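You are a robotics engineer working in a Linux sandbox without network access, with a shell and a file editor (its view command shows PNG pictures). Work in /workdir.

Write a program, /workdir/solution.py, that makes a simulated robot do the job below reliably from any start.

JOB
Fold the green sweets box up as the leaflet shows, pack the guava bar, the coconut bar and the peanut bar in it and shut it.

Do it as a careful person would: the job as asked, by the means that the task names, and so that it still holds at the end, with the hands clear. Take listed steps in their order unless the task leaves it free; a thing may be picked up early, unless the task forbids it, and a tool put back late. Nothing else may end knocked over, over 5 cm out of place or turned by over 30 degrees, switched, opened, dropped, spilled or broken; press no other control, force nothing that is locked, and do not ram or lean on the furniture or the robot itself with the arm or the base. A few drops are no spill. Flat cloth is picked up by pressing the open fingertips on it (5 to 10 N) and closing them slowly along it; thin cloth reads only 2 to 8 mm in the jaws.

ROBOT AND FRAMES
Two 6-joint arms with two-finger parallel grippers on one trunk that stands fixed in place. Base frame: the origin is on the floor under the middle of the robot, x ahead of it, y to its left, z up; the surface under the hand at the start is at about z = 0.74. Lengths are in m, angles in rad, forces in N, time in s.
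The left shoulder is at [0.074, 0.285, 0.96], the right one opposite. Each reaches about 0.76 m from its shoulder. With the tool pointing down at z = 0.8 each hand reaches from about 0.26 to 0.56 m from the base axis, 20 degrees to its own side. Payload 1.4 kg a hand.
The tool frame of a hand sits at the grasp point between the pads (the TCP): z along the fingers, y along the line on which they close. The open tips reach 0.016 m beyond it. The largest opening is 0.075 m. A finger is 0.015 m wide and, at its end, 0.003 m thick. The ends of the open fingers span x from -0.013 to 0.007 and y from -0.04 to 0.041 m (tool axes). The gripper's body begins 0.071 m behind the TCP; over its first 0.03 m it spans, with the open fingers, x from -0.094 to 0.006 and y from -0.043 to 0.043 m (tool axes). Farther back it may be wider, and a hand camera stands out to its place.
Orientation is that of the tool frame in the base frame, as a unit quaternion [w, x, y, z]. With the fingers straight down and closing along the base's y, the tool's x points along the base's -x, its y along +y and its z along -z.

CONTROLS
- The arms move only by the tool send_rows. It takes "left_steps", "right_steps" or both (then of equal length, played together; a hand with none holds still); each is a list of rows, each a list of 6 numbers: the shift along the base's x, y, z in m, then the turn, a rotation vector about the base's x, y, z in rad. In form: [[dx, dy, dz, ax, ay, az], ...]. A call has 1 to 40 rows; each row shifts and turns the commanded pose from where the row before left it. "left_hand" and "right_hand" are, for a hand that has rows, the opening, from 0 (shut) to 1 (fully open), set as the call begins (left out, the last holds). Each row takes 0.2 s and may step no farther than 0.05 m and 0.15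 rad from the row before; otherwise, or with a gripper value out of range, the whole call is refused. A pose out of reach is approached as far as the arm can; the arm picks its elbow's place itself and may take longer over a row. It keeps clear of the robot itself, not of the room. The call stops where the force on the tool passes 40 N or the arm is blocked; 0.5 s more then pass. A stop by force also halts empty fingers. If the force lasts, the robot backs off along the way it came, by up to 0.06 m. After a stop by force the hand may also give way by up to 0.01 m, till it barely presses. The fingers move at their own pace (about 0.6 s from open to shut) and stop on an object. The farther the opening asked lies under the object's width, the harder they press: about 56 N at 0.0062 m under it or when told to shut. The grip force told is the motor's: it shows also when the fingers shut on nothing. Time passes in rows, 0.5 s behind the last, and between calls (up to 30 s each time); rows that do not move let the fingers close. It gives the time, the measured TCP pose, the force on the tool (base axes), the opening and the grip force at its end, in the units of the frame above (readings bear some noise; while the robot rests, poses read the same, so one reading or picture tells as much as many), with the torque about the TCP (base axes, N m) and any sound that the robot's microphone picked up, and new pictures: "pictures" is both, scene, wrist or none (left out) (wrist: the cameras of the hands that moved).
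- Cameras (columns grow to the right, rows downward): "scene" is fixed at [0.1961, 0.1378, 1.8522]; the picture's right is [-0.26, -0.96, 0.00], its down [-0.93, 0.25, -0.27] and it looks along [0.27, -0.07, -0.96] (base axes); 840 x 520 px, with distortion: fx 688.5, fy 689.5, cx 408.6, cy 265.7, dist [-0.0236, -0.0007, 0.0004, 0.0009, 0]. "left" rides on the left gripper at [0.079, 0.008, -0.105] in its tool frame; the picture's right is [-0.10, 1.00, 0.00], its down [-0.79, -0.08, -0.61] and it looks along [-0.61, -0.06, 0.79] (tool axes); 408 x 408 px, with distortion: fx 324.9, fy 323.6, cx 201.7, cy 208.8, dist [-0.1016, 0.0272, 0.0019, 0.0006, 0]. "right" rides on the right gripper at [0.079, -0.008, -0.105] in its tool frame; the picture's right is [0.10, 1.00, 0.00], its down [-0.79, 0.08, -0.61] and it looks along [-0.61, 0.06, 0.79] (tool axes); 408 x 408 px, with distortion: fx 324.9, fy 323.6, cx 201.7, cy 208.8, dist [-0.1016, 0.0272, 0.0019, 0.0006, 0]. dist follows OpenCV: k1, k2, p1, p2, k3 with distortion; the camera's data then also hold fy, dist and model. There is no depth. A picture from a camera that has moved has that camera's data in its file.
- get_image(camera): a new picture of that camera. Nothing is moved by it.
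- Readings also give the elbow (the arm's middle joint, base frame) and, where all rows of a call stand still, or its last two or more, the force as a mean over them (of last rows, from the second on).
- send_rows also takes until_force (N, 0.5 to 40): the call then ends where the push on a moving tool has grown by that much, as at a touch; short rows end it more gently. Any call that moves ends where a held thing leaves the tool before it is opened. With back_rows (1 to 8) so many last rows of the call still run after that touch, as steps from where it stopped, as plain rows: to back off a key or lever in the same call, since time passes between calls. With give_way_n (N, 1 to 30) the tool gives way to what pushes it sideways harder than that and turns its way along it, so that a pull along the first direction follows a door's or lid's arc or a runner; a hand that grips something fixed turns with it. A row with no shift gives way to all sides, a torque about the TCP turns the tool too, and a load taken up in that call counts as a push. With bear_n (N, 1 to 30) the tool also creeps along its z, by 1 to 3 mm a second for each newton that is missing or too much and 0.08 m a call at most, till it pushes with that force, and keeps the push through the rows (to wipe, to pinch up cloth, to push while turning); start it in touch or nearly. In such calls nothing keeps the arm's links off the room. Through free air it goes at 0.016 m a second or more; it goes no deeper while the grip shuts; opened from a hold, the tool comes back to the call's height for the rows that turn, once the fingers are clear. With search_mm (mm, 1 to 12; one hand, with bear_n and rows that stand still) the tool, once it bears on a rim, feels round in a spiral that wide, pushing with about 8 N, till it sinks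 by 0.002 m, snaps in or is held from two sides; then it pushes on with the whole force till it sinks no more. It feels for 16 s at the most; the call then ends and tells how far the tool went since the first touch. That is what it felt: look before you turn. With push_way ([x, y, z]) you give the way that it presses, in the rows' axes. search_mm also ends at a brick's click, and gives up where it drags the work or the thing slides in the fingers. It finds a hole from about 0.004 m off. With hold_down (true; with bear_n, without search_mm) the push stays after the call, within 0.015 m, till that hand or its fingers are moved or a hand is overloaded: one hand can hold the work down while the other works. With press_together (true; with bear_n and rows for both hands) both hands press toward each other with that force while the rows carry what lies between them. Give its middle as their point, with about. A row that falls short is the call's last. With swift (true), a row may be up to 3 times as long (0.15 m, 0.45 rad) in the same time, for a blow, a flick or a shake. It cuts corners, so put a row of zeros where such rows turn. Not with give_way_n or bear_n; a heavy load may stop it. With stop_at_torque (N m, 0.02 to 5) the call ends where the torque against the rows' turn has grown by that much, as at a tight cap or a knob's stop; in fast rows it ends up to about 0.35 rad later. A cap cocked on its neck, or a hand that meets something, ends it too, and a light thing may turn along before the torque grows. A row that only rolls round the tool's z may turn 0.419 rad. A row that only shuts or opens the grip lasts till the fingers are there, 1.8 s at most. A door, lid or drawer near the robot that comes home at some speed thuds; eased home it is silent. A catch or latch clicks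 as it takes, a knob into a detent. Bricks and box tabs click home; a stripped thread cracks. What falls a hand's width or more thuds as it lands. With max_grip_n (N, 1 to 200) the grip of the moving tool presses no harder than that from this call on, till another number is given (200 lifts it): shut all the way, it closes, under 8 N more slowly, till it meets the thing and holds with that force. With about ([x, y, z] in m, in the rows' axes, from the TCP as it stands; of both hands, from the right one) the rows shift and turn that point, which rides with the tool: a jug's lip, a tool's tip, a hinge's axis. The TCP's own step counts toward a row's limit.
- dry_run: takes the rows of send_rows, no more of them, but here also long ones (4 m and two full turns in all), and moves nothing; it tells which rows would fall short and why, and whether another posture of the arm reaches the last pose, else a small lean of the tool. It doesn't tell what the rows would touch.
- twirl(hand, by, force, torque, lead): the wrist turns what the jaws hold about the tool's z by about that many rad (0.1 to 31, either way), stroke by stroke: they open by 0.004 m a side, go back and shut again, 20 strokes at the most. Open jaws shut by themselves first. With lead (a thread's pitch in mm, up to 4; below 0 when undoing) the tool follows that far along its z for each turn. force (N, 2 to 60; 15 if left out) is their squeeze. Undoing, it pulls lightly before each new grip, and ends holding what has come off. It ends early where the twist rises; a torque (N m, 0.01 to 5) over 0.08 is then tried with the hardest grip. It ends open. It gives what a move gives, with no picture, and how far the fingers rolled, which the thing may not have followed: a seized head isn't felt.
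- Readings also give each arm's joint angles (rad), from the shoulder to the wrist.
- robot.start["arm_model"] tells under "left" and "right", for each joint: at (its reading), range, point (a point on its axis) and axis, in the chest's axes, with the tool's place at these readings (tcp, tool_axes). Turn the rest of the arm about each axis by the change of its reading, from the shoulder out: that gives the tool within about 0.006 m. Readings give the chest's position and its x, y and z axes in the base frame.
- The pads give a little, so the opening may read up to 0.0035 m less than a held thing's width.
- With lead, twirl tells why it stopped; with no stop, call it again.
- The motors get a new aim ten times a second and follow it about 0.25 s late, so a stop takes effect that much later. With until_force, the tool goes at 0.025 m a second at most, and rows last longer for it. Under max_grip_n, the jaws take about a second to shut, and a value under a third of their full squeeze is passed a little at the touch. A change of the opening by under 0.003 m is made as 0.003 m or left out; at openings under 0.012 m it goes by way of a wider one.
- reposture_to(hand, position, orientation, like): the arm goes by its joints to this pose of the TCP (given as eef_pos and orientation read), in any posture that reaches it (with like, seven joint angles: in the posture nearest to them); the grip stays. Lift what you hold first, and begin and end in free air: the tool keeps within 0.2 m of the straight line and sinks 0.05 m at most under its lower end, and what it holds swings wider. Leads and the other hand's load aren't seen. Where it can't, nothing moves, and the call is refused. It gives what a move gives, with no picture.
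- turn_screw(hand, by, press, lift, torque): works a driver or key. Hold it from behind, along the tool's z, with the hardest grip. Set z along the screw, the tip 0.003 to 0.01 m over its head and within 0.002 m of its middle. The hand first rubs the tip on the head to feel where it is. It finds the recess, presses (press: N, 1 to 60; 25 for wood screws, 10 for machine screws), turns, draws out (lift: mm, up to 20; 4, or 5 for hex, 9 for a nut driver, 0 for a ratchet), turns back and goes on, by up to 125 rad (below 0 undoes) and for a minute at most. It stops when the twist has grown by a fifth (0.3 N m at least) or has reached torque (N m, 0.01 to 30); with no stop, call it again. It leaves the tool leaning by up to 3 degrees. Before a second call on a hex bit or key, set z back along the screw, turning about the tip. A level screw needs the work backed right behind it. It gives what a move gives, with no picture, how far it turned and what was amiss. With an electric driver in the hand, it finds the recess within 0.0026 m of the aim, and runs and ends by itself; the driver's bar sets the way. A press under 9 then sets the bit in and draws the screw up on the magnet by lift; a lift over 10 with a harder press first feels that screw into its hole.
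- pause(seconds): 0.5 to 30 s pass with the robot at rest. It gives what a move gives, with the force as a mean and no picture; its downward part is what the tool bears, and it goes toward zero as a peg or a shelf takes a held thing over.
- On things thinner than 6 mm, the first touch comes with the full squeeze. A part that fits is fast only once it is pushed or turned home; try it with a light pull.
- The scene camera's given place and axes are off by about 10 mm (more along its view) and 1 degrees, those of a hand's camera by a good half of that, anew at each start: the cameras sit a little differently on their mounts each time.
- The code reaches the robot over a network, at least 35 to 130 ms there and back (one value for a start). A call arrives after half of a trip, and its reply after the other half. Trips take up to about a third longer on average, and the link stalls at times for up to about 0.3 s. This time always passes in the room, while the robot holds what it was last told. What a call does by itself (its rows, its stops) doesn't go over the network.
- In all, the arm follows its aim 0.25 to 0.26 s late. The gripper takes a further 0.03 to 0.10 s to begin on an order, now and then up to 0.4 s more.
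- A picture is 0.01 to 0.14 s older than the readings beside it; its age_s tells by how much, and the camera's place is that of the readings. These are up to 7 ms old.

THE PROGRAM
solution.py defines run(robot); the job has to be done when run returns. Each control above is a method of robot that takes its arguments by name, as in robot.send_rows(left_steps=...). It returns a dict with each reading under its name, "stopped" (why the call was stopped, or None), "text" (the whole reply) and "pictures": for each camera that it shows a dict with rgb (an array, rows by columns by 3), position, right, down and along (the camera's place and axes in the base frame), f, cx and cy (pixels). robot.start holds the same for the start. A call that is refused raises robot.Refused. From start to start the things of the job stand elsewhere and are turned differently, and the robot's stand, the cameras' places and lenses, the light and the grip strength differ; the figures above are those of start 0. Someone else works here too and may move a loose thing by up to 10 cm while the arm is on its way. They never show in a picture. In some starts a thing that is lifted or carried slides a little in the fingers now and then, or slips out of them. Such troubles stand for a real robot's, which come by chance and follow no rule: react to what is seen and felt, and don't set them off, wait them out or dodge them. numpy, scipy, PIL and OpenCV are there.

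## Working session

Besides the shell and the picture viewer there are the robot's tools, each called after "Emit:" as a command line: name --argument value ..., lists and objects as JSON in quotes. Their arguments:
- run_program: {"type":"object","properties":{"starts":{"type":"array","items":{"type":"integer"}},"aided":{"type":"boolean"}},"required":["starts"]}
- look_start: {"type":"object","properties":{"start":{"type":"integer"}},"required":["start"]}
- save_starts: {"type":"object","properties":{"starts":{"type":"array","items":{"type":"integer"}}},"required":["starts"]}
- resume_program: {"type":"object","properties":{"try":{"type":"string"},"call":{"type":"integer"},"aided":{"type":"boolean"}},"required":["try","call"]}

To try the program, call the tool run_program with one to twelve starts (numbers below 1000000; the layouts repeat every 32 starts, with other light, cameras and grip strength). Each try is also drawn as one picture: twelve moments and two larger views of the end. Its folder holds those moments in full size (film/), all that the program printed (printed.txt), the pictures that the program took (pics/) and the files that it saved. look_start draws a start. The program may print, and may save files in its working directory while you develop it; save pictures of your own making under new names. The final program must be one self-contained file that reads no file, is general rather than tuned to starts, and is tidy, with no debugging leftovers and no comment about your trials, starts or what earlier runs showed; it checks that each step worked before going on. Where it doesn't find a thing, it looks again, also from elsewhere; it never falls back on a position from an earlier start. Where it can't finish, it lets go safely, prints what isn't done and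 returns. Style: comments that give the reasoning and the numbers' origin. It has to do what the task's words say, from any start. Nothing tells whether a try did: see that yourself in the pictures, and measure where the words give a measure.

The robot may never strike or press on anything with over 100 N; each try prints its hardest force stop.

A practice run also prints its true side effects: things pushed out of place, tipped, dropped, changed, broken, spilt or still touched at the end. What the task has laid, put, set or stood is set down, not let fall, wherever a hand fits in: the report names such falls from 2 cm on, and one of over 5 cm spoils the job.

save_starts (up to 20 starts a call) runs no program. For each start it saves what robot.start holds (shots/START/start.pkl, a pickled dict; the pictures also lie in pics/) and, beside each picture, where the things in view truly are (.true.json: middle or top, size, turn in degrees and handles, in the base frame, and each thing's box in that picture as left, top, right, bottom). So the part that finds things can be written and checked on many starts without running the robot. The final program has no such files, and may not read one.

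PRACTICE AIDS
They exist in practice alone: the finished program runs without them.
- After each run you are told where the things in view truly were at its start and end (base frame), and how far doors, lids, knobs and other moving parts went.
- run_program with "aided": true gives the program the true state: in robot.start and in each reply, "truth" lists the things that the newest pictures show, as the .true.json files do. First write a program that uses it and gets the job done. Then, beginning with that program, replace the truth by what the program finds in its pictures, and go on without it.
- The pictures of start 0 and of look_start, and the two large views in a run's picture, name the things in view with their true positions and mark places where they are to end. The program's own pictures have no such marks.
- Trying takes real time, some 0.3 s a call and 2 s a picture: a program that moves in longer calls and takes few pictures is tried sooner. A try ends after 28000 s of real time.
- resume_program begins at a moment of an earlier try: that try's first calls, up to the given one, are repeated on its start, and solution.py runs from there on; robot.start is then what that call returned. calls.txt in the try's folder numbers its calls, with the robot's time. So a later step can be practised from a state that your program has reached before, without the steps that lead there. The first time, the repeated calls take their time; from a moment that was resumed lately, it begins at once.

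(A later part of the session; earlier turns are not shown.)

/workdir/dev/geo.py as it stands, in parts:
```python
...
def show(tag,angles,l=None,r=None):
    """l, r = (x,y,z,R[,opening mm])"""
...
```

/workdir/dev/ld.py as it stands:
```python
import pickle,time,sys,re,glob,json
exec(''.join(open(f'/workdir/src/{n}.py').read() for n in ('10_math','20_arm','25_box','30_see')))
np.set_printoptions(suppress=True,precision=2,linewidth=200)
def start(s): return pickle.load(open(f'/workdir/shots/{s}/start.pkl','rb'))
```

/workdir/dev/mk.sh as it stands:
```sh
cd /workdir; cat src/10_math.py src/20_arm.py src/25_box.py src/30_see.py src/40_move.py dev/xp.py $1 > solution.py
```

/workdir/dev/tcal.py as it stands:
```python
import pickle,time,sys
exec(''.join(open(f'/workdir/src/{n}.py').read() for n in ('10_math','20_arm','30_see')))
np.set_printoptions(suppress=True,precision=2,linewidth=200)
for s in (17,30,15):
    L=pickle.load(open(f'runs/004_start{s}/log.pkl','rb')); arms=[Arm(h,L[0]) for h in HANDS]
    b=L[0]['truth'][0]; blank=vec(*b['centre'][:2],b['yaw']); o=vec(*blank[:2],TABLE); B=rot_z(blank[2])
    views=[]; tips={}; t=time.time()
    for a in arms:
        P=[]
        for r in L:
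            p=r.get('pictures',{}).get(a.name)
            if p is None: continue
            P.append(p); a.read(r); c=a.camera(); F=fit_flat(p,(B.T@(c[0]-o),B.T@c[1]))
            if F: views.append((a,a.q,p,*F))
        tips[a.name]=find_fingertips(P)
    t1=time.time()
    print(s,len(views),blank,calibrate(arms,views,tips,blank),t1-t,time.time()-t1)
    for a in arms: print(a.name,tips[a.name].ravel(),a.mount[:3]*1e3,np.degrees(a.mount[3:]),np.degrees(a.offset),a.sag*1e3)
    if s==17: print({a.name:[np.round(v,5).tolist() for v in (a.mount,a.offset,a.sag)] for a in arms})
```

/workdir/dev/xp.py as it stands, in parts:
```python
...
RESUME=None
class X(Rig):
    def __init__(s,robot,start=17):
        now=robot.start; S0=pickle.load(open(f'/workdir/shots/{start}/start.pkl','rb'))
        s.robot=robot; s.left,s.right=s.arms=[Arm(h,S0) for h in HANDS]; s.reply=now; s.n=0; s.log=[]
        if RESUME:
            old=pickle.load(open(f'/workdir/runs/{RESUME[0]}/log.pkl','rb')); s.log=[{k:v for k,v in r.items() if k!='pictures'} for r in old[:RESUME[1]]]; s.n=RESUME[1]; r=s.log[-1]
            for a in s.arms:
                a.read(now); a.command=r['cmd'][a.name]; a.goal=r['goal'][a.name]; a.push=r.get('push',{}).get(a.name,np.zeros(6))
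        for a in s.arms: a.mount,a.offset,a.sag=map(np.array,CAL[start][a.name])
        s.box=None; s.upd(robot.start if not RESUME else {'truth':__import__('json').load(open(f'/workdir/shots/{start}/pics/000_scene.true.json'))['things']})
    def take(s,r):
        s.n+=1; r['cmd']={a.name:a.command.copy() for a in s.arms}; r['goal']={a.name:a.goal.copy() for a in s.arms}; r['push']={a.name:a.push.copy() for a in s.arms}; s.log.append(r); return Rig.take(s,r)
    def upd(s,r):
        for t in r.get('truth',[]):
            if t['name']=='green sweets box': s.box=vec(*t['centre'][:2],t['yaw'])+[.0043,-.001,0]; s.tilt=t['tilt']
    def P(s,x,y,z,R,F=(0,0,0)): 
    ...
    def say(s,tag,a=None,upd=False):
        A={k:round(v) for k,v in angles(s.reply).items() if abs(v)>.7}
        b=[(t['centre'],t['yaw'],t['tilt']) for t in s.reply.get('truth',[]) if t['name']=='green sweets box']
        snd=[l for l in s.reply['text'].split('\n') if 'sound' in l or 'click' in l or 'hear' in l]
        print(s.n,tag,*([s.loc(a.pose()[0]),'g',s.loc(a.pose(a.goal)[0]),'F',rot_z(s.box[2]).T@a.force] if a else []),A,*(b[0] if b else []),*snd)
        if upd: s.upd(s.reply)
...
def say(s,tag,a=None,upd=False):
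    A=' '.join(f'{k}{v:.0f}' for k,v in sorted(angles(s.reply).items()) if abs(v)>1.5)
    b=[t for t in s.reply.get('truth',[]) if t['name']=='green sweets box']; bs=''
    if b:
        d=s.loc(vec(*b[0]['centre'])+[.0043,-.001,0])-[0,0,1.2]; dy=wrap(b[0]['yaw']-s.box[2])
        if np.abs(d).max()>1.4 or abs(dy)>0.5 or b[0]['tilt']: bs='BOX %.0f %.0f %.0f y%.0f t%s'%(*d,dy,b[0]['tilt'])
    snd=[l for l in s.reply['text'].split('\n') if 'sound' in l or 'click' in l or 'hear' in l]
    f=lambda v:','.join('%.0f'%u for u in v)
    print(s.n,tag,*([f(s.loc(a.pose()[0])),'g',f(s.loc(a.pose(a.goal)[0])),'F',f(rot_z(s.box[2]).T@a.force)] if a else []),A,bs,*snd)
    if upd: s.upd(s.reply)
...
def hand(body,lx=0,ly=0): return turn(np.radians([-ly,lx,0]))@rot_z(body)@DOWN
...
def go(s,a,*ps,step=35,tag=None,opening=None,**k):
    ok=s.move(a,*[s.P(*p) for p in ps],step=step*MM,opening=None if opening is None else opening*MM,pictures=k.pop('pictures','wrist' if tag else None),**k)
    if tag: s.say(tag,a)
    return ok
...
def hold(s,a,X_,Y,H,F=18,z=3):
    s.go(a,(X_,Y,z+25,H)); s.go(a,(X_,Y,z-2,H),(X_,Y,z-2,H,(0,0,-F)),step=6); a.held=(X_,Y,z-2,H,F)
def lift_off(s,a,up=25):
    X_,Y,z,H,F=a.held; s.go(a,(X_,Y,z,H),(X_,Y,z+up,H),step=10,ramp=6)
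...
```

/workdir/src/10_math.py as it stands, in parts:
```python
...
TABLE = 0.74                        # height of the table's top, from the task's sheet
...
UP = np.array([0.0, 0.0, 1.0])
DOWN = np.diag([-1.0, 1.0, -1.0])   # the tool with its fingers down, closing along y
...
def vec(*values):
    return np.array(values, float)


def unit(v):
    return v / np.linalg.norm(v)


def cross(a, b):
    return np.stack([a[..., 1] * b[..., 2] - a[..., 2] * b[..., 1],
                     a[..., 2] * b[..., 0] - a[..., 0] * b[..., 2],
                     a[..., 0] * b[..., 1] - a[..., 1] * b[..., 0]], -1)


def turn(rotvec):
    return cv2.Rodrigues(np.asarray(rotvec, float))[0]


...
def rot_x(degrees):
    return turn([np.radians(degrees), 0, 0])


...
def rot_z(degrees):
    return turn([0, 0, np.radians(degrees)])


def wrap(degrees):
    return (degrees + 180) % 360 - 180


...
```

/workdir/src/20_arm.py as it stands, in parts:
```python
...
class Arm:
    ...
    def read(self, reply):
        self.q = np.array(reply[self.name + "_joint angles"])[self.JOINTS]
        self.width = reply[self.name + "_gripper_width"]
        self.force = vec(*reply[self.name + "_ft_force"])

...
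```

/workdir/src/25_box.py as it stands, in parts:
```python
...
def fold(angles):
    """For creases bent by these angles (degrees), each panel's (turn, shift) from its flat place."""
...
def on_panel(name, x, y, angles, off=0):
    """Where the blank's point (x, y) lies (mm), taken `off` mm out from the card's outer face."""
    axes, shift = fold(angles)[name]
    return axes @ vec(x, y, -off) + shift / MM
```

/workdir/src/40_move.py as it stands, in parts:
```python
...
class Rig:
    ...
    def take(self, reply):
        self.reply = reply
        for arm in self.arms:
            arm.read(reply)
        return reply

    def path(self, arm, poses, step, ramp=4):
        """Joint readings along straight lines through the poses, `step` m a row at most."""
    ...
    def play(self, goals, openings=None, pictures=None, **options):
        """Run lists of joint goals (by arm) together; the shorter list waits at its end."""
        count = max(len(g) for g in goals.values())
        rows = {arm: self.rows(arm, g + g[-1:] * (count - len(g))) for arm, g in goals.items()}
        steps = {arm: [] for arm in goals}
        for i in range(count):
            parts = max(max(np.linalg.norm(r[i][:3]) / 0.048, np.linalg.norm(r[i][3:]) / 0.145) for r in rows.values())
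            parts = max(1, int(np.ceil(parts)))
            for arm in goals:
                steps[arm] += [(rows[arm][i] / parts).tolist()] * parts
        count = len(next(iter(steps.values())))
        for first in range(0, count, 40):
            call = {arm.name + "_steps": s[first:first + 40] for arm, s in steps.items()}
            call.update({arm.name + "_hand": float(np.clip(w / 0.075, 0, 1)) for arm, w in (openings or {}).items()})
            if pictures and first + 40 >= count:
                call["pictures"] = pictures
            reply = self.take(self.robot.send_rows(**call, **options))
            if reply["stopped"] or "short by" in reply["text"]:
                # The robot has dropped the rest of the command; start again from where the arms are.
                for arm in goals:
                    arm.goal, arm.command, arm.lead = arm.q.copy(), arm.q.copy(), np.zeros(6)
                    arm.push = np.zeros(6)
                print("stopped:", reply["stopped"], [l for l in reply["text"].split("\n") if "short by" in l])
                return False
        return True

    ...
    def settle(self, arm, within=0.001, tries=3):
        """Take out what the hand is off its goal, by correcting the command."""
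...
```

```bash
cd /workdir && sed -i 's/^for s in (17,30,15):/for s in map(int,sys.argv[1:]):/; s/^    if s==17: print/    print/; s/print(s,len(views),blank,calibrate(arms,views,tips,blank)/print(s,len(views),blank.tolist(),[np.round(v,4).tolist() for v in calibrate(arms,views,tips,blank)]/' dev/tcal.py && python3 dev/tcal.py 15 17 | grep -v '^left\|^right'
cat > dev/g1.py <<'E'
exec(open('/workdir/dev/geo.py').read())
for BOX in ([.39,.02,-180],[.39,.02,-165],[.43,0,-160]):
    print(BOX)
    for body in (180,):
        show('pryF0',{},l=(0+35,-87,0,hand(body),75)); show('pryF40',{'front':42},l=(35,-78,27,hand(body,0,40),66))
        show('pryT0',{},r=(0,254,0,hand(body),75)); show('pryT40',{'tuck':42},r=(0,245,27,hand(body,0,-40),66))
    show('under',{'front':15},l=(30,-105,2,hand(180,0,-45)),r=(0,35,3,hand(180,0,35)))
    show('f90',{'front':90},l=(30,-60,45,hand(180,0,-45)),r=(0,35,3,hand(180,0,35)))
    show('f175',{'front':175},l=(30,-20,8,hand(180,0,-50)),r=(0,35,3,hand(180,0,35)))
    for th,R_,ly in ((0,215,45),(45,215,60),(90,200,45),(90,100,45),(120,80,40),(140,55,30),(145,55,30)):
        p=on_panel('back',0,56.6+R_,{'back':th},2)
        show(f'b{th}',{'front':175,'back':th,'tuck':15 if th==0 else 0},l=(30,-30,8,hand(180,0,-55)),r=(*p,hand(180,0,ly)))
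E
python3 dev/g1.py
```

```text
15 35 [0.458, -0.019, -160.0] [[0.467, -0.014, -158.7429], 0.9055] 3.513110637664795 24.78517174720764
{'left': [[0.00307, -0.00193, 0.00551, 0.00195, -0.00199, -0.00017], [-0.02595, -0.01773, 0.00622, -0.01842, -0.02099, 0.03461], [-0.0, 0.00171, 8e-05, 0.01587, 0.00846, 0.0]], 'right': [[-0.00686, -0.00245, 0.00265, 0.00121, 0.00501, -0.00306], [0.02453, -0.02658, 0.01492, -0.06748, 0.03598, -0.00296], [0.0, 0.0014, -0.0008, 0.01266, 0.00374, -0.0]]}
17 35 [0.395, -0.019, -77.0] [[0.4, -0.0199, -76.7646], 0.8189] 3.168220043182373 15.155813217163086
{'left': [[-0.00199, 0.00347, 0.00966, -0.00053, -0.00562, 0.00351], [-0.00639, -0.01762, 0.00164, -0.02271, -0.00391, 0.02237], [-0.0, 0.00152, 0.00112, 0.0152, 0.00798, -0.0]], 'right': [[0.00343, 0.00224, -0.00776, 0.00439, 0.0055, -0.00245], [0.00751, -0.02182, 0.00795, -0.03875, 0.02392, -0.01006], [-0.0, 0.00126, 0.00085, 0.01179, 0.0071, 0.0]]}
[0.39, 0.02, -180]
pryF0: L m0.90j4 tip/floor0
pryF40: L m0.03j4 tip/floor1 tip/front3
pryT0: R m0.93j4 tip/lid0
pryT40: R m0.41j4 tip/lid1
under: L m0.76j5 fin/front1 tip/front-1 R m0.99j5 tip/floor-1 | 136 ('tip', 'tip')
f90: L m0.78j5 tip/front0 R m0.99j5 tip/floor-1 | 100 ('tip', 'tip')
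f175: L m0.73j5 tip/floor3 tip/front0 R m0.99j5 tip/floor-1 | 56 ('tip', 'tip')
b0: L m0.63j5 tip/floor3 tip/front0 R m0.77j5 fin/table7 fin/tuck0 tip/tuck-1 | 297 ('tip', 'tip')
b45: L m0.63j5 tip/floor3 tip/front0 R m0.48j4 fin/tuck6 tip/tuck-1 | 276 ('tip', 'tip')
b90: L m0.63j5 tip/floor3 tip/front0 R m0.77j4 tip/tuck0 | 175 ('body', 'tip')
b90: L m0.63j5 tip/floor3 tip/front0 R m0.80j5 tip/lid0 | 126 ('tip', 'tip')
b120: L m0.63j5 tip/floor3 tip/front0 R m0.92j5 tip/lid1 | 79 ('fin', 'tip')
b140: L m0.63j5 tip/floor3 tip/front0 R m1.08j5 tip/back1 | 56 ('tip', 'tip')
b145: L m0.63j5 body/Lwing7 body/lid0 body/tuck0 tip/floor3 tip/front0 R m1.09j5 tip/back2 | 52 ('tip', 'tip')
[0.39, 0.02, -165]
pryF0: L m0.95j4 tip/floor0
pryF40: L m-0.12j4 tip/floor1 tip/front3
pryT0: R m0.73j4 tip/lid0
pryT40: R m0.51j4 tip/lid1
under: L m0.64j3 fin/front1 tip/front-1 R m0.94j5 tip/floor-1 | 136 ('tip', 'tip')
f90: L m0.71j3 tip/front0 R m0.94j5 tip/floor-1 | 100 ('tip', 'tip')
f175: L m0.75j3 tip/floor3 tip/front0 R m0.94j5 tip/floor-1 | 56 ('tip', 'tip')
b0: L m0.70j3 tip/floor3 tip/front0 R m0.25j4 fin/table7 fin/tuck0 tip/tuck-1 | 297 ('tip', 'tip')
b45: L m0.70j3 tip/floor3 tip/front0 R m-0.15j4 fin/tuck6 tip/tuck-1 | 276 ('tip', 'tip')
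b90: L m0.70j3 tip/floor3 tip/front0 R m0.36j4 tip/tuck0 | 175 ('body', 'tip')
b90: L m0.70j3 tip/floor3 tip/front0 R m0.69j4 tip/lid0 | 126 ('tip', 'tip')
b120: L m0.70j3 tip/floor3 tip/front0 R m0.83j4 tip/lid1 | 79 ('fin', 'tip')
b140: L m0.70j3 tip/floor3 tip/front0 R m0.83j4 tip/back1 | 56 ('tip', 'tip')
b145: L m0.70j3 body/Lwing7 body/lid0 body/tuck0 tip/floor3 tip/front0 R m0.84j4 tip/back2 | 52 ('tip', 'tip')
[0.43, 0, -160]
pryF0: L m0.84j4 tip/floor0
pryF40: L NOIK tip/floor1 tip/front3
pryT0: R m0.49j4 tip/lid0
pryT40: R m0.51j4 tip/lid1
under: L m0.72j3 fin/front1 tip/front-1 R m0.64j4 tip/floor-1 | 136 ('tip', 'tip')
f90: L m0.82j3 tip/front0 R m0.64j4 tip/floor-1 | 100 ('tip', 'tip')
f175: L m0.89j3 tip/floor3 tip/front0 R m0.64j4 tip/floor-1 | 56 ('tip', 'tip')
b0: L m0.82j3 tip/floor3 tip/front0 R NOIK fin/table7 fin/tuck0 tip/tuck-1
b45: L m0.82j3 tip/floor3 tip/front0 R NOIK fin/tuck6 tip/tuck-1
b90: L m0.82j3 tip/floor3 tip/front0 R m-0.15j4 tip/tuck0 | 175 ('body', 'tip')
b90: L m0.82j3 tip/floor3 tip/front0 R m0.31j4 tip/lid0 | 126 ('tip', 'tip')
b120: L m0.82j3 tip/floor3 tip/front0 R m0.50j4 tip/lid1 | 79 ('fin', 'tip')
b140: L m0.82j3 tip/floor3 tip/front0 R m0.57j4 tip/back1 | 56 ('tip', 'tip')
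b145: L m0.82j3 body/Lwing7 body/lid0 body/tuck0 tip/floor3 tip/front0 R m0.58j4 tip/back2 | 52 ('tip', 'tip')
```

```bash
cd /workdir && python3 - <<'E'
s=open('dev/xp.py').read()
s=s.replace("SHORT={","""CAL[15]={'left': [[0.00307, -0.00193, 0.00551, 0.00195, -0.00199, -0.00017], [-0.02595, -0.01773, 0.00622, -0.01842, -0.02099, 0.03461], [-0.0, 0.00171, 8e-05, 0.01587, 0.00846, 0.0]], 'right': [[-0.00686, -0.00245, 0.00265, 0.00121, 0.00501, -0.00306], [0.02453, -0.02658, 0.01492, -0.06748, 0.03598, -0.00296], [0.0, 0.0014, -0.0008, 0.01266, 0.00374, -0.0]]}
FRAME={15:([0.458,-0.019,-160.0],[0.467,-0.014,-158.74]),17:([.395,-.019,-77],[.4,-.0199,-76.76])}
START=15
def seen(t):
    a,b=map(np.array,FRAME[START]); d=b[2]-a[2]
    return vec(*(b[:2]+rot_z(d)[:2,:2]@(vec(*t['centre'][:2])-a[:2])),t['yaw']+d)
SHORT={""",1)
s=s.replace("def __init__(s,robot,start=17):\n","def __init__(s,robot):\n        start=START\n")
s=s.replace("s.box=vec(*t['centre'][:2],t['yaw'])+[.0043,-.001,0]; s.tilt","s.box=seen(t); s.tilt")
s=s.replace("d=s.loc(vec(*b[0]['centre'])+[.0043,-.001,0])-[0,0,1.2]; dy=wrap(b[0]['yaw']-s.box[2])","d=s.loc(vec(*seen(b[0])[:2],b[0]['centre'][2]))-[0,0,1.2]; dy=wrap(seen(b[0])[2]-s.box[2])")
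s=s.replace("s.upd(robot.start if not RESUME else {'truth':__import__('json').load(open(f'/workdir/shots/{start}/pics/000_scene.true.json'))['things']})","s.upd({'truth':__import__('json').load(open(f'/workdir/shots/{start}/pics/000_scene.true.json'))['things']})\n        for r in s.log: s.upd(r)")
s+='''
def pry(x,a,edge,out,body,top=40,pitch=0,F=28,grip=14,tag='pry'):
    edge,out=vec(*edge,0),vec(*out,0); ax=cross(out,UP)
    heel=edge-out*70+UP*3
    H0=turn(out*np.radians(pitch))@hand(body)
    def at(t,dz=0,F=0,share=.75):
        T=turn(ax*np.radians(t)); p=heel+T@out*37.5+UP*dz
        f=-F*UP; return (*p,T@H0,np.r_[f,cross(-(T@out)*.0375*(2*share-1),f)])
    x.go(a,at(-2.3,30),opening=75)
    x.go(a,at(-2.3,6),step=8); x.settle(a)
    x.go(a,at(-2.3,-1),at(-2.3,-1,F),step=6)
    x.go(a,at(-2.3,-1,F),opening=60,max_grip_n=grip,wait=7); w=a.width
    x.go(a,at(-2.3,-1,F,1),at(5,-1,F,1.1),*[at(t,-1,F,1.1) for t in np.linspace(5,top,4)[1:]],step=5,tag=tag+' top'); print('   w',w,a.width)
    x.go(a,at(top,-1,F*.5,1),opening=75,max_grip_n=200,wait=1)
    x.go(a,at(top,0),at(top*.7,15),at(0,60),step=15,ramp=7,tag=tag+' off')
def drag(x,to,N=7,mu=.45):
    L,R=x.left,x.right; b0=x.box.copy(); d=vec(*to)-b0; d[2]=wrap(d[2])
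    u=rot_z(-(b0[2]+d[2]/2))@vec(0,1,0)
    n=max(2,int(np.ceil((np.linalg.norm(d[:2])+abs(d[2])*.002)/.012)))
    poses={}
    for a in x.arms:
        loc=vec(0,.025,.002)+u*.105*a.side; H=rot_x(-20*a.side)@rot_z(-10*a.side)@DOWN
        pts=[vec(*(b0+d*t)[:2],TABLE)+rot_z(b0[2]+d[2]*t)@loc for t in np.linspace(0,1,n+1)]
        fs=[unit(g)*mu*N-N*UP for g in np.gradient(np.array(pts),axis=0)]
        poses[a]=([(pts[0]+UP*.03,H)],[(pts[0],H),(pts[0],H,-N*UP)],[(p,H,f) for p,f in zip(pts,fs)]+[(pts[-1],H,fs[-1]),(pts[-1],H,-N*UP)],[(pts[-1],H),(pts[-1]+UP*.06,H)])
    for i,step in enumerate((.035,.006,.02,.02)):
        x.play({a:x.path(a,poses[a][i],step) for a in x.arms},{a:0 for a in x.arms},pictures='wrist' if i==3 else None)
    x.upd(x.reply); print(x.n,'drag',np.round(x.box*[1000,1000,1]),'want',to)
'''
open('dev/xp.py','w').write(s)
E
cat > dev/e8.py <<'E'
def exp(x):
    L,R=x.left,x.right
    W=(.39,.02,-183)
    drag(x,W); drag(x,W)
    x.go(R,(0,254,80,hand(180)),opening=75)
    pry(x,L,(35,-119.4),(0,-1),180,top=38,pitch=-12,tag='front'); x.upd(x.reply)
    pry(x,R,(0,286.3),(0,1),180,top=38,tag='tuck')
    x.go(L,(30,-135,50,hand(180,0,-45)),opening=0)
    x.go(R,(0,35,60,hand(180,0,35)),opening=0,tag='ready'); x.upd(x.reply)
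    x.hold(R,0,35,hand(180,0,35),F=20)
    H=lambda l:hand(180,0,l)
    x.go(L,(30,-132,8,H(-45)),step=15); x.go(L,(30,-130,1.5,H(-45)),(30,-100,1.5,H(-45)),step=6,tag='under')
    def sw(t,r=45,lean=-45):
        n=fold({'front':t})['front'][0]@UP
        return (*on_panel('front',30,-56.6-r,{'front':t},2),H(lean),n*(3 if t<170 else 10))
    x.go(L,*[sw(t) for t in (20,35,50,70,90)],step=10,tag='f90')
    x.go(L,*[sw(t,42) for t in (110,130,150,165)],sw(175,35,-52),step=10,tag='f175')
    x.lift_off(R,40); x.say('off',R)
E
sh dev/mk.sh dev/e8.py
```

```text
(no output)
```

Emit:
run_program --starts '[15]' --aided true

```text
start 15: the program ran to its end; ended at 84 s after 38 calls; force stops 0; side effects: db box front is still touched; picture: runs/025_start15/film.png
truly, at the start (base frame, m): green sweets box middle [0.458, -0.019, 0.741], turned -160.0 degrees; guava bar middle [0.429, 0.255, 0.748], turned -56.0 degrees; green sweets box inside top [0.459, -0.022, 0.743], turned -160.0 degrees; coconut bar middle [0.465, -0.351, 0.748], turned -177.0 degrees; peanut bar middle [0.536, 0.236, 0.748], turned -78.0 degrees; green sweets box right inner wall middle [0.285, -0.083, 0.741], turned to -0.0 degrees (shut 90.0, open 0.0); green sweets box right wall top middle [0.317, -0.071, 0.741], turned to -0.0 degrees (shut 90.0, open 0.0); green sweets box right outer wall middle [0.35, -0.059, 0.741], turned to -0.0 degrees (shut 90.0, open 0.0); green sweets box right back ear middle [0.39, -0.136, 0.741], turned to 0.0 degrees (shut 90.0, open 0.0); green sweets box right lid wing middle [0.429, -0.216, 0.741], turned to 0.0 degrees (shut 90.0, open 0.0); green sweets box right front ear middle [0.329, 0.026, 0.741], turned to -0.0 degrees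 (shut 90.0, open 0.0); green sweets box back wall middle [0.489, -0.101, 0.741], turned to -0.0 degrees (shut 90.0, open 0.0); green sweets box lid middle [0.519, -0.182, 0.741], turned to -0.0 degrees (shut 90.0, open 0.0); green sweets box front wall middle [0.427, 0.064, 0.741], turned to 0.0 degrees (shut 90.0, open 0.0); green sweets box tuck flap middle [0.547, -0.26, 0.741], turned to -0.0 degrees (shut 90.0, open 0.0); green sweets box left back ear middle [0.586, -0.063, 0.741], turned to 0.0 degrees (shut 90.0, open 0.0)
truly, at the end (base frame, m): green sweets box middle [0.383, 0.014, 0.741], turned -179.0 degrees; guava bar middle [0.429, 0.255, 0.748], turned -56.0 degrees; green sweets box inside top [0.383, 0.01, 0.743], turned -179.0 degrees; coconut bar middle [0.465, -0.351, 0.748], turned -177.0 degrees; peanut bar middle [0.536, 0.236, 0.748], turned -78.0 degrees; green sweets box front wall middle [0.382, 0.044, 0.759], turned to 146.6 degrees (shut 90.0, open 0.0); green sweets box back wall middle [0.384, -0.074, 0.742], turned to 0.0 degrees (shut 90.0, open 0.0); green sweets box right front ear middle [0.279, 0.048, 0.766], turned to -23.0 degrees (shut 90.0, open 0.0); green sweets box right outer wall middle [0.268, 0.011, 0.741], turned to -0.3 degrees (shut 90.0, open 0.0); green sweets box left back ear middle [0.489, -0.07, 0.742], turned to 0.3 degrees (shut 90.0, open 0.0); green sweets box left front ear middle [0.485, 0.053, 0.766], turned to -23.0 degrees (shut 90.0, open 0.0); green sweets box right back ear middle [0.28, -0.075, 0.742], turned to 0.1 degrees (shut 90.0, open 0.0); green sweets box left outer wall middle [0.498, 0.016, 0.742], turned to 0.0 degrees (shut 90.0, open 0.0); green sweets box right wall top middle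 [0.233, 0.011, 0.741], turned to -0.0 degrees (shut 90.0, open 0.0); green sweets box lid middle [0.386, -0.16, 0.742], turned to -0.0 degrees (shut 90.0, open 0.0); green sweets box left wall top middle [0.532, 0.017, 0.742], turned to -0.0 degrees (shut 90.0, open 0.0)
truly, parts that move: green sweets box right inner wall turns from 90 (shut) to 0 (open) degrees: -0 at the start, -0 to -0 on the way, -0 at the end; green sweets box right wall top turns from 90 (shut) to 0 (open) degrees: -0 at the start, -0 to -0 on the way, -0 at the end; green sweets box right outer wall turns from 90 (shut) to 0 (open) degrees: -0 at the start, -0.3 to -0 on the way, -0.3 at the end; green sweets box right back ear turns from 90 (shut) to 0 (open) degrees: 0 at the start, 0 to 0.2 on the way, 0.1 at the end; green sweets box right lid wing turns from 90 (shut) to 0 (open) degrees: 0 at the start, 0 to 0.6 on the way, 0.6 at the end; green sweets box right front ear turns from 90 (shut) to 0 (open) degrees: -0 at the start, -23 to 0.2 on the way, -23 at the end; green sweets box back wall turns from 90 (shut) to 0 (open) degrees: -0 at the start, -0.1 to 0.1 on the way, 0 at the end; green sweets box lid turns from 90 (shut) to 0 (open) degrees: -0 at the start, -0.1 to 0.1 on the way, -0 at the end
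4 drag [ 394.   14. -173.] want (0.39, 0.02, -183)
8 drag [ 392.   18. -178.] want (0.39, 0.02, -183)
17 front top 33,-75,21 g 35,-79,25 F 0,-2,27 F41 
   w 0.0698 0.0614
19 front off 34,-84,66 g 35,-87,63 F -2,2,-0 F16 
27 tuck top -2,243,19 g -0,246,25 F 0,2,26 F16 T47 BOX 0 2 -0 y0 t0
   w 0.07 0.0611
29 tuck off -3,253,65 g -0,254,63 F -1,0,-0 F16 T19 
31 ready -5,33,64 g 0,35,60 F 0,0,2 F16 
35 under 28,-105,0 g 30,-100,1 F -2,-7,3 F17 
36 f90 27,-63,46 g 30,-60,46 F 2,-5,-2 F82 
37 f175 27,-25,22 g 30,-22,8 F 1,-6,17 F144 LFE-18 RFE-18 
38 off -2,34,44 g 0,35,41 F 2,1,-1 F147 LFE-23 RFE-23
```

```bash
cd /workdir && cat > dev/e9.py <<'E'
RESUME=('025_start15',38)
def exp(x):
    L,R=x.left,x.right
    H=lambda l:hand(180,0,l)
    x.go(R,(0,200,70,H(40)),(0,305,40,H(45)),tag='R'); x.upd(x.reply)
    x.go(R,(0,302,8,H(45)),step=15); x.go(R,(0,300,1.5,H(45)),(0,268,1.5,H(45)),step=8,tag='under')
    def sw(t,r,lean,x_=0,f=None):
        n=fold({'back':t})['back'][0]@UP
        return (*on_panel('back',x_,56.6+r,{'back':t},2),H(lean),n*(f or 220/r))
    x.go(R,sw(10,210,48),sw(25,205,53),sw(45,190,55),step=20,tag='b45')
    x.go(R,sw(60,150,55),sw(75,100,55),sw(90,55,50),step=15,tag='b90')
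    x.go(R,sw(105,52,45),sw(120,52,40),sw(133,52,30,f=6),step=10,tag='b133')
    x.robot.get_image(camera='scene')
    x.go(L,(30,-35,35,H(-52)),(30,-65,52,H(-55)),(30,-130,55,H(-55)),(30,-200,70,H(-45)),step=15,tag='Lout')
    x.go(R,sw(145,52,20,f=9),step=10,tag='b145')
    x.go(R,sw(155,52,15,f=13),step=10,tag='b155')
    x.go(R,sw(163,52,15,f=16),step=10,tag='b163')
    x.robot.get_image(camera='scene')
    x.take(x.robot.pause(seconds=10))
    x.go(R,sw(150,55,25,f=1),sw(130,55,35,f=.1),sw(100,55,45,f=.1),sw(70,75,55,f=.1),step=15,tag='rel')
    x.go(L,(0,-120,200,hand(180,0,-20)),tag='look')
    x.take(x.robot.send_rows(left_steps=[[0]*6],pictures='both')); x.say('end')
E
sh dev/mk.sh dev/e9.py
```

```text
(no output)
```

Emit:
resume_program --try "025_start15" --call 38 --aided true

```text
start 15: the program ran to its end; ended at 119 s after 16 calls; force stops 1, the hardest at 40 N; side effects: db box lid is still touched; picture: runs/026_start15/film.png
truly, at the start (base frame, m): green sweets box middle [0.458, -0.019, 0.741], turned -160.0 degrees; guava bar middle [0.429, 0.255, 0.748], turned -56.0 degrees; green sweets box inside top [0.459, -0.022, 0.743], turned -160.0 degrees; coconut bar middle [0.465, -0.351, 0.748], turned -177.0 degrees; peanut bar middle [0.536, 0.236, 0.748], turned -78.0 degrees; green sweets box right inner wall middle [0.285, -0.083, 0.741], turned to -0.0 degrees (shut 90.0, open 0.0); green sweets box right wall top middle [0.317, -0.071, 0.741], turned to -0.0 degrees (shut 90.0, open 0.0); green sweets box right outer wall middle [0.35, -0.059, 0.741], turned to -0.0 degrees (shut 90.0, open 0.0); green sweets box right back ear middle [0.39, -0.136, 0.741], turned to 0.0 degrees (shut 90.0, open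 0.0); green sweets box right lid wing middle [0.429, -0.216, 0.741], turned to 0.0 degrees (shut 90.0, open 0.0); green sweets box right front ear middle [0.329, 0.026, 0.741], turned to -0.0 degrees (shut 90.0, open 0.0); green sweets box back wall middle [0.489, -0.101, 0.741], turned to -0.0 degrees (shut 90.0, open 0.0); green sweets box lid middle [0.519, -0.182, 0.741], turned to -0.0 degrees (shut 90.0, open 0.0); green sweets box front wall middle [0.427, 0.064, 0.741], turned to 0.0 degrees (shut 90.0, open 0.0); green sweets box tuck flap middle [0.547, -0.26, 0.741], turned to -0.0 degrees (shut 90.0, open 0.0); green sweets box left back ear middle [0.586, -0.063, 0.741], turned to 0.0 degrees (shut 90.0, open 0.0)
truly, at the end (base frame, m): green sweets box middle [0.383, -0.037, 0.741], turned -176.0 degrees; guava bar middle [0.429, 0.255, 0.748], turned -56.0 degrees; green sweets box inside top [0.384, -0.041, 0.743], turned -176.0 degrees; coconut bar middle [0.465, -0.351, 0.748], turned -177.0 degrees; peanut bar middle [0.536, 0.236, 0.748], turned -78.0 degrees; green sweets box lid middle [0.387, -0.092, 0.8], turned to 120.7 degrees (shut 90.0, open 0.0); green sweets box tuck flap middle [0.382, -0.019, 0.837], turned to -14.8 degrees (shut 90.0, open 0.0); green sweets box back wall middle [0.389, -0.118, 0.761], turned to 37.5 degrees (shut 90.0, open 0.0); green sweets box right lid wing middle [0.292, -0.099, 0.801], turned to -1.3 degrees (shut 90.0, open 0.0); green sweets box left lid wing middle [0.482, -0.085, 0.801], turned to -1.3 degrees (shut 90.0, open 0.0); green sweets box right back ear middle [0.285, -0.124, 0.76], turned to 0.2 degrees (shut 90.0, open 0.0); green sweets box left back ear middle [0.494, -0.109, 0.76],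 turned to 0.3 degrees (shut 90.0, open 0.0); green sweets box front wall middle [0.378, 0.034, 0.769], turned to 62.6 degrees (shut 90.0, open 0.0); green sweets box right outer wall middle [0.269, -0.045, 0.741], turned to -0.1 degrees (shut 90.0, open 0.0); green sweets box left outer wall middle [0.498, -0.028, 0.742], turned to 0.1 degrees (shut 90.0, open 0.0); green sweets box right front ear middle [0.274, 0.03, 0.766], turned to -10.9 degrees (shut 90.0, open 0.0)
truly, parts that move: green sweets box right inner wall turns from 90 (shut) to 0 (open) degrees: -0 at the start, -0 to -0 on the way, -0 at the end; green sweets box right wall top turns from 90 (shut) to 0 (open) degrees: -0 at the start, -0 to -0 on the way, -0 at the end; green sweets box right outer wall turns from 90 (shut) to 0 (open) degrees: -0 at the start, -0.3 to 0.5 on the way, -0.1 at the end; green sweets box right back ear turns from 90 (shut) to 0 (open) degrees: 0 at the start, 0 to 0.2 on the way, 0.2 at the end; green sweets box right lid wing turns from 90 (shut) to 0 (open) degrees: 0 at the start, -10.8 to 0.6 on the way, -1.3 at the end; green sweets box right front ear turns from 90 (shut) to 0 (open) degrees: -0 at the start, -25 to 0.2 on the way, -10.9 at the end; green sweets box back wall turns from 90 (shut) to 0 (open) degrees: -0 at the start, -0.1 to 67.3 on the way, 37.5 at the end; green sweets box lid turns from 90 (shut) to 0 (open) degrees: -0 at the start, -0.1 to 140 on the way, 120.7 at the end
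39 R -1,306,39 g 0,305,40 F 3,-3,1 F147 LFE-24 RFE-24 T19 
stopped: stopped in row 5 (right hand): the force on the tool passed its limit at 40 N (the readings are from after the stop); the commanded pose is now the measured one []
41 under 1,275,4 g 1,275,4 F -1,1,-0 F141 LFE-16 RFE-16 T21 
42 b45 -2,198,131 g 0,193,133 F -2,3,-0 B14 F142 L34 LFE-15 RFE-15 T33 BOX 1 -0 -0 y1 t0
43 b90 3,49,67 g -0,60,56 F 3,0,3 B4 F142 L135 LFE-15 RFE-15 T20 BOX 1 -0 -0 y1 t0
44 b133 3,20,54 g -0,24,42 F 5,6,8 B28 F141 L139 LFE-14 LW-6 RFE-14 T13 BOX 1 -0 -0 y1 t0
45 Lout 11,-180,120 g 30,-200,70 F -3,1,-1 B20 F86 L139 LFE-11 LW-8 RFE-11 RW-8 T-2 BOX -4 -24 -0 y1 t0
46 b145 -4,-13,43 g -0,16,34 F 3,0,7 B41 F79 L140 LW-9 RFE-11 RW-9 T-3 BOX -4 -24 -0 y1 t0
47 b155 -4,-22,30 g -0,11,27 F 1,1,9 B56 F57 L140 LW-10 RFE-11 RW-10 T-18 BOX -4 -24 -0 y1 t0
48 b163 -4,-25,20 g 0,8,20 F 1,-0,11 B66 F44 L140 LW-11 RFE-11 RW-11 T-35 BOX -4 -24 -0 y1 t0
50 rel -1,86,72 g -0,86,71 F -3,-0,-1 B38 F63 L121 RFE-11 T-15 BOX 1 51 -0 y3 t0
51 look -17,-101,249 g -0,-120,200 F 4,-1,-1 B38 F63 L121 RFE-11 T-15 BOX 1 51 -0 y3 t0
52 end B38 F63 L121 RFE-11 T-15 BOX 1 51 -0 y3 t0
```

```bash
cd /workdir && python3 - <<'E'
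import pickle,numpy as np
L=pickle.load(open('runs/026_start15/log.pkl','rb'))
for i in (38,39,40): print(i+1,L[i]['text'][:900],'\n')
E
cat runs/026_start15/calls.txt | sed -n 38,43p | cut -c1-600; ls runs/026_start15/pics | head -30
```

```text
39 t: 86.0
left_eef_pos: [0.3579, 0.0473, 0.7659]
left_orientation: [0.008, 0.008, 0.893, -0.45]
left_ft_force: [-0.6, 4.3, 13.0]
left_moment: [-0.16, 0.02, -0.05]
left_gripper_width: 0.0
left_grip_force: 40.1
left_joint angles: [0.337, 0.764, 0.0, 2.087, -0.138, 0.712, 0.518]
left_elbow: [0.2511, 0.233, 1.151]
right_eef_pos: [0.3964, -0.3002, 0.7986]
right_orientation: [-0.027, 0.012, 0.913, 0.407]
right_ft_force: [-2.9, 2.6, 0.8]
right_moment: [0.0, -0.01, -0.06]
right_gripper_width: 0.0
right_grip_force: 39.7
right_joint angles: [-0.311, 0.909, 0.0, 1.522, 1.089, 0.799, -0.438]
right_elbow: [0.277, -0.3701, 1.1218]
right joints allow a turn about the tool's z of: [2.618, -1.571]
chest position: [0.0001, -0.0001, 0.96]
chest axes: [[1.0, 0.0, 0.0002], [0.0, 1.0, -0.0001], [-0.0002, 0.0001, 1.0]] 

40 t: 87.4
left_eef_pos: [0.358, 0.0473, 0.7659]
left_orientation: [0.008, 0.008, 0.893, -0.45]
left_ft_force: [-0.9, 2.5, 14.0]
left_moment: [-0.16, 0.02, 0.0]
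left_gripper_width: 0.0
left_grip_force: 39.9
left_joint angles: [0.337, 0.764, 0.0, 2.087, -0.14, 0.712, 0.518]
left_elbow: [0.2511, 0.233, 1.151]
right_eef_pos: [0.3932, -0.2949, 0.765]
right_orientation: [-0.03, 0.012, 0.912, 0.408]
right_ft_force: [1.9, -1.4, 0.3]
right_moment: [0.0, 0.0, 0.03]
right_gripper_width: 0.0
right_grip_force: 40.3
right_joint angles: [-0.298, 0.981, 0.0, 1.545, 0.993, 0.796, -0.428]
right_elbow: [0.2891, -0.3712, 1.1069]
right joints allow a turn about the tool's z of: [2.618, -1.571]
chest position: [0.0001, -0.0001, 0.96]
chest axes: [[1.0, 0.0, 0.0002], [0.0, 1.0, -0.0001], [-0.0002, 0.0001, 1.0]] 

41 t: 89.1
left_eef_pos: [0.3579, 0.046, 0.7733]
left_orientation: [0.002, 0.008, 0.882, -0.47]
left_ft_force: [0.3, 0.7, 2.4]
left_moment: [-0.04, -0.03, -0.03]
left_gripper_width: 0.0
left_grip_force: 39.4
left_joint angles: [0.328, 0.763, 0.0, 2.087, -0.15, 0.665, 0.525]
left_elbow: [0.2518, 0.235, 1.1511]
right_eef_pos: [0.3936, -0.2705, 0.763]
right_orientation: [-0.032, 0.014, 0.909, 0.415]
right_ft_force: [0.7, -1.4, -0.3]
right_moment: [0.05, -0.03, 0.02]
right_gripper_width: 0.0
right_grip_force: 0.0
right_joint angles: [-0.244, 0.965, 0.0, 1.597, 0.916, 0.764, -0.358]
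right_elbow: [0.29, -0.357, 1.1099]
right joints allow a turn about the tool's z of: [2.443, -1.745]
chest position: [0.0001, -0.0001, 0.96]
chest axes: [[1.0, 0.0, 0.0001], [0.0, 1.0, 0.0], [-0.0001, 0.0, 1.0]]
stops so far: 1, the hardest at 40 N
stopped in row 5 (right hand): the force on the tool passed its limit 

38 83.5 s send_rows
39 86.0 s send_rows
40 87.4 s send_rows
41 89.1 s send_rows
42 91.5 s send_rows
43 94.5 s send_rows
052_right.json
052_right.png
055_right.json
055_right.png
056_right.json
056_right.png
057_right.json
057_right.png
059_right.json
059_right.png
060_scene.json
060_scene.png
061_left.json
061_left.png
062_right.json
062_right.png
063_right.json
063_right.png
065_right.json
065_right.png
066_scene.json
066_scene.png
069_right.json
069_right.png
070_left.json
070_left.png
071_left.json
071_left.png
071_scene.json
071_scene.png
```

```bash
cd /workdir && python3 - <<'E'
s=open('src/40_move.py').read()
s=s.replace("""        count = max(len(g) for g in goals.values())
        rows =""","""        goals = {arm: goals.get(arm, [(arm.goal, arm.push)]) for arm in self.arms if arm in goals or arm.push.any()}
        count = max(len(g) for g in goals.values())
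        rows =""")
s=s.replace("""                for arm in goals:
                    arm.goal, arm.command, arm.lead = arm.q.copy(), arm.q.copy(), np.zeros(6)
                    arm.push = np.zeros(6)
""","""                for arm in self.arms:
                    arm.command, arm.lead = arm.q.copy(), np.zeros(6)
                    if np.any([np.any(g[0] != goals[arm][0][0]) for g in goals.get(arm, [])]):
                        arm.goal, arm.push = arm.q.copy(), np.zeros(6)
""")
open('src/40_move.py','w').write(s)
E
cat > dev/e9.py <<'E'
RESUME=('025_start15',38)
def exp(x):
    L,R=x.left,x.right
    H=lambda l:hand(180,0,l)
    x.go(R,(0,200,70,H(40)),(0,305,40,H(52)),tag='R'); x.upd(x.reply)
    x.go(R,(0,296,8,H(52)),step=15); x.go(R,(0,290,3,H(52)),(0,273,3,H(52)),step=4,tag='under')
    def tk(t,lid,tuck,lean=52):
        A={'back':t,'lid':lid,'tuck':tuck}; n=fold(A)['back'][0]@UP
        off=np.interp(t+lid+tuck,[19,60],[11,2])
        return (*on_panel('tuck',0,272,A,off),H(lean),n*1)
    def sw(t,r,lean,x_=0,f=None,lid=0):
        A={'back':t,'lid':lid}; n=fold(A)['back'][0]@UP
        return (*on_panel('lid' if r>63 else 'back',x_,56.6+r,A,2),H(lean),n*(f or 220/r))
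    x.go(R,tk(3,3,20),tk(10,8,22),tk(20,12,22),step=10,tag='b20')
    x.go(R,tk(30,14,22),tk(45,15,22),step=20,tag='b45')
    x.go(R,tk(60,15,22),tk(75,15,22),step=20,tag='b75')
    x.go(R,sw(80,160,52,lid=13),sw(85,100,52,lid=10),sw(90,50,50),step=15,tag='b90')
    x.go(R,sw(105,50,45),sw(120,50,40),sw(133,50,30,f=6),step=10,tag='b133')
    x.go(L,(30,-35,35,H(-52)),(30,-65,52,H(-55)),(30,-130,55,H(-55)),(30,-200,70,H(-45)),step=15,tag='Lout')
    x.go(R,sw(145,50,20,f=9),step=10,tag='b145')
    x.go(R,sw(155,50,15,f=13),step=10,tag='b155')
    x.go(R,sw(163,50,15,f=16),step=10,tag='b163')
    x.take(x.robot.pause(seconds=5))
    x.go(R,sw(150,55,25,f=1),sw(130,55,35,f=.1),sw(100,55,45,f=.1),sw(70,75,55,f=.1),step=15,tag='rel')
    x.go(L,(0,-160,200,hand(180,0,-20)),tag='look')
    x.take(x.robot.send_rows(left_steps=[[0]*6],pictures='both')); x.say('end')
E
sh dev/mk.sh dev/e9.py
```

```text
(no output)
```

Emit:
resume_program --try "025_start15" --call 38 --aided true

```text
start 15: the program ran to its end; ended at 119 s after 16 calls; force stops 0; side effects: none; picture: runs/027_start15/film.png
truly, at the start (base frame, m): green sweets box middle [0.458, -0.019, 0.741], turned -160.0 degrees; guava bar middle [0.429, 0.255, 0.748], turned -56.0 degrees; green sweets box inside top [0.459, -0.022, 0.743], turned -160.0 degrees; coconut bar middle [0.465, -0.351, 0.748], turned -177.0 degrees; peanut bar middle [0.536, 0.236, 0.748], turned -78.0 degrees; green sweets box right inner wall middle [0.285, -0.083, 0.741], turned to -0.0 degrees (shut 90.0, open 0.0); green sweets box right wall top middle [0.317, -0.071, 0.741], turned to -0.0 degrees (shut 90.0, open 0.0); green sweets box right outer wall middle [0.35, -0.059, 0.741], turned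 to -0.0 degrees (shut 90.0, open 0.0); green sweets box right back ear middle [0.39, -0.136, 0.741], turned to 0.0 degrees (shut 90.0, open 0.0); green sweets box right lid wing middle [0.429, -0.216, 0.741], turned to 0.0 degrees (shut 90.0, open 0.0); green sweets box right front ear middle [0.329, 0.026, 0.741], turned to -0.0 degrees (shut 90.0, open 0.0); green sweets box back wall middle [0.489, -0.101, 0.741], turned to -0.0 degrees (shut 90.0, open 0.0); green sweets box lid middle [0.519, -0.182, 0.741], turned to -0.0 degrees (shut 90.0, open 0.0); green sweets box front wall middle [0.427, 0.064, 0.741], turned to 0.0 degrees (shut 90.0, open 0.0); green sweets box tuck flap middle [0.547, -0.26, 0.741], turned to -0.0 degrees (shut 90.0, open 0.0); green sweets box left back ear middle [0.586, -0.063, 0.741], turned to 0.0 degrees (shut 90.0, open 0.0)
truly, at the end (base frame, m): green sweets box middle [0.384, 0.021, 0.742], turned -178.0 degrees; guava bar middle [0.429, 0.255, 0.748], turned -56.0 degrees; green sweets box inside top [0.384, 0.017, 0.743], turned -178.0 degrees; coconut bar middle [0.465, -0.351, 0.748], turned -177.0 degrees; peanut bar middle [0.536, 0.236, 0.748], turned -78.0 degrees; green sweets box lid middle [0.386, -0.032, 0.859], turned to 1.0 degrees (shut 90.0, open 0.0); green sweets box back wall middle [0.386, -0.035, 0.773], turned to 91.4 degrees (shut 90.0, open 0.0); green sweets box right lid wing middle [0.291, -0.035, 0.86], turned to 0.4 degrees (shut 90.0, open 0.0); green sweets box right back ear middle [0.284, -0.05, 0.772], turned to -25.1 degrees (shut 90.0, open 0.0); green sweets box left lid wing middle [0.481, -0.028, 0.86], turned to 0.4 degrees (shut 90.0, open 0.0); green sweets box left back ear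 middle [0.489, -0.042, 0.772], turned to -25.1 degrees (shut 90.0, open 0.0); green sweets box tuck flap middle [0.385, -0.019, 0.94], turned to 19.0 degrees (shut 90.0, open 0.0); green sweets box right outer wall middle [0.269, 0.016, 0.741], turned to -0.3 degrees (shut 90.0, open 0.0); green sweets box front wall middle [0.381, 0.086, 0.771], turned to 74.2 degrees (shut 90.0, open 0.0); green sweets box left outer wall middle [0.499, 0.025, 0.742], turned to 0.0 degrees (shut 90.0, open 0.0); green sweets box right wall top middle [0.234, 0.015, 0.741], turned to -0.0 degrees (shut 90.0, open 0.0)
truly, parts that move: green sweets box right inner wall turns from 90 (shut) to 0 (open) degrees: -0 at the start, -0 to -0 on the way, -0 at the end; green sweets box right wall top turns from 90 (shut) to 0 (open) degrees: -0 at the start, -0 to -0 on the way, -0 at the end; green sweets box right outer wall turns from 90 (shut) to 0 (open) degrees: -0 at the start, -0.8 to -0 on the way, -0.3 at the end; green sweets box right back ear turns from 90 (shut) to 0 (open) degrees: 0 at the start, -52.2 to 0.1 on the way, -25.1 at the end; green sweets box right lid wing turns from 90 (shut) to 0 (open) degrees: 0 at the start, 0 to 0.5 on the way, 0.4 at the end; green sweets box right front ear turns from 90 (shut) to 0 (open) degrees: -0 at the start, -27.8 to -0 on the way, -13 at the end; green sweets box back wall turns from 90 (shut) to 0 (open) degrees: -0 at the start, -0 to 155.2 on the way, 91.4 at the end; green sweets box lid turns from 90 (shut) to 0 (open) degrees: -0 at the start, -3.6 to 13.4 on the way, 1 at the end
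39 R 0,305,41 g 0,305,40 F 3,-2,-0 F147 LFE-25 RFE-25 T19 
41 under 2,272,2 g 0,273,3 F -2,3,-0 F148 LFE-26 RFE-26 T19 
42 b20 2,238,111 g 0,238,113 F -2,3,-2 B18 F148 L12 LFE-27 RFE-27 T25 
43 b45 1,166,183 g 0,165,183 F -1,1,-0 B44 F148 L13 LFE-28 RFE-28 T28 
44 b75 2,58,215 g -0,60,213 F -0,2,-1 B76 F148 L11 LFE-28 RFE-28 T27 
45 b90 3,51,62 g 0,60,51 F 1,3,4 B96 F148 L2 LFE-28 RFE-28 T20 
46 b133 3,12,45 g -0,25,40 F 3,2,4 B136 F148 L2 LFE-28 RFE-28 T20 
47 Lout 29,-200,70 g 30,-200,70 F -2,-1,-1 B136 F89 LBE-2 RBE-2 RFE-13 T19 BOX 1 -0 -0 y1 t0
48 b145 -1,-3,41 g -0,18,33 F 5,5,9 B140 F88 LBE-6 RBE-6 RFE-13 T19 BOX -3 -13 -0 y1 t0
49 b155 -1,-5,38 g -0,13,26 F 1,4,11 B143 F88 LBE-12 RBE-12 RFE-13 T19 BOX -3 -13 -0 y1 t0
50 b163 -0,-7,35 g 0,10,19 F 3,5,18 B146 F88 LBE-18 RBE-18 RFE-13 T19 BOX -3 -13 -0 y1 t0
52 rel 2,85,70 g -0,86,71 F 1,-0,-1 B91 F74 LBE-25 RBE-25 RFE-13 T19 BOX -1 -7 1 y1 t0
53 look -1,-159,201 g 0,-160,200 F 3,-0,0 B91 F74 LBE-25 RBE-25 T19 BOX -1 -7 1 y1 t0
54 end B91 F74 LBE-25 RBE-25 T19 BOX -1 -7 1 y1 t0
```

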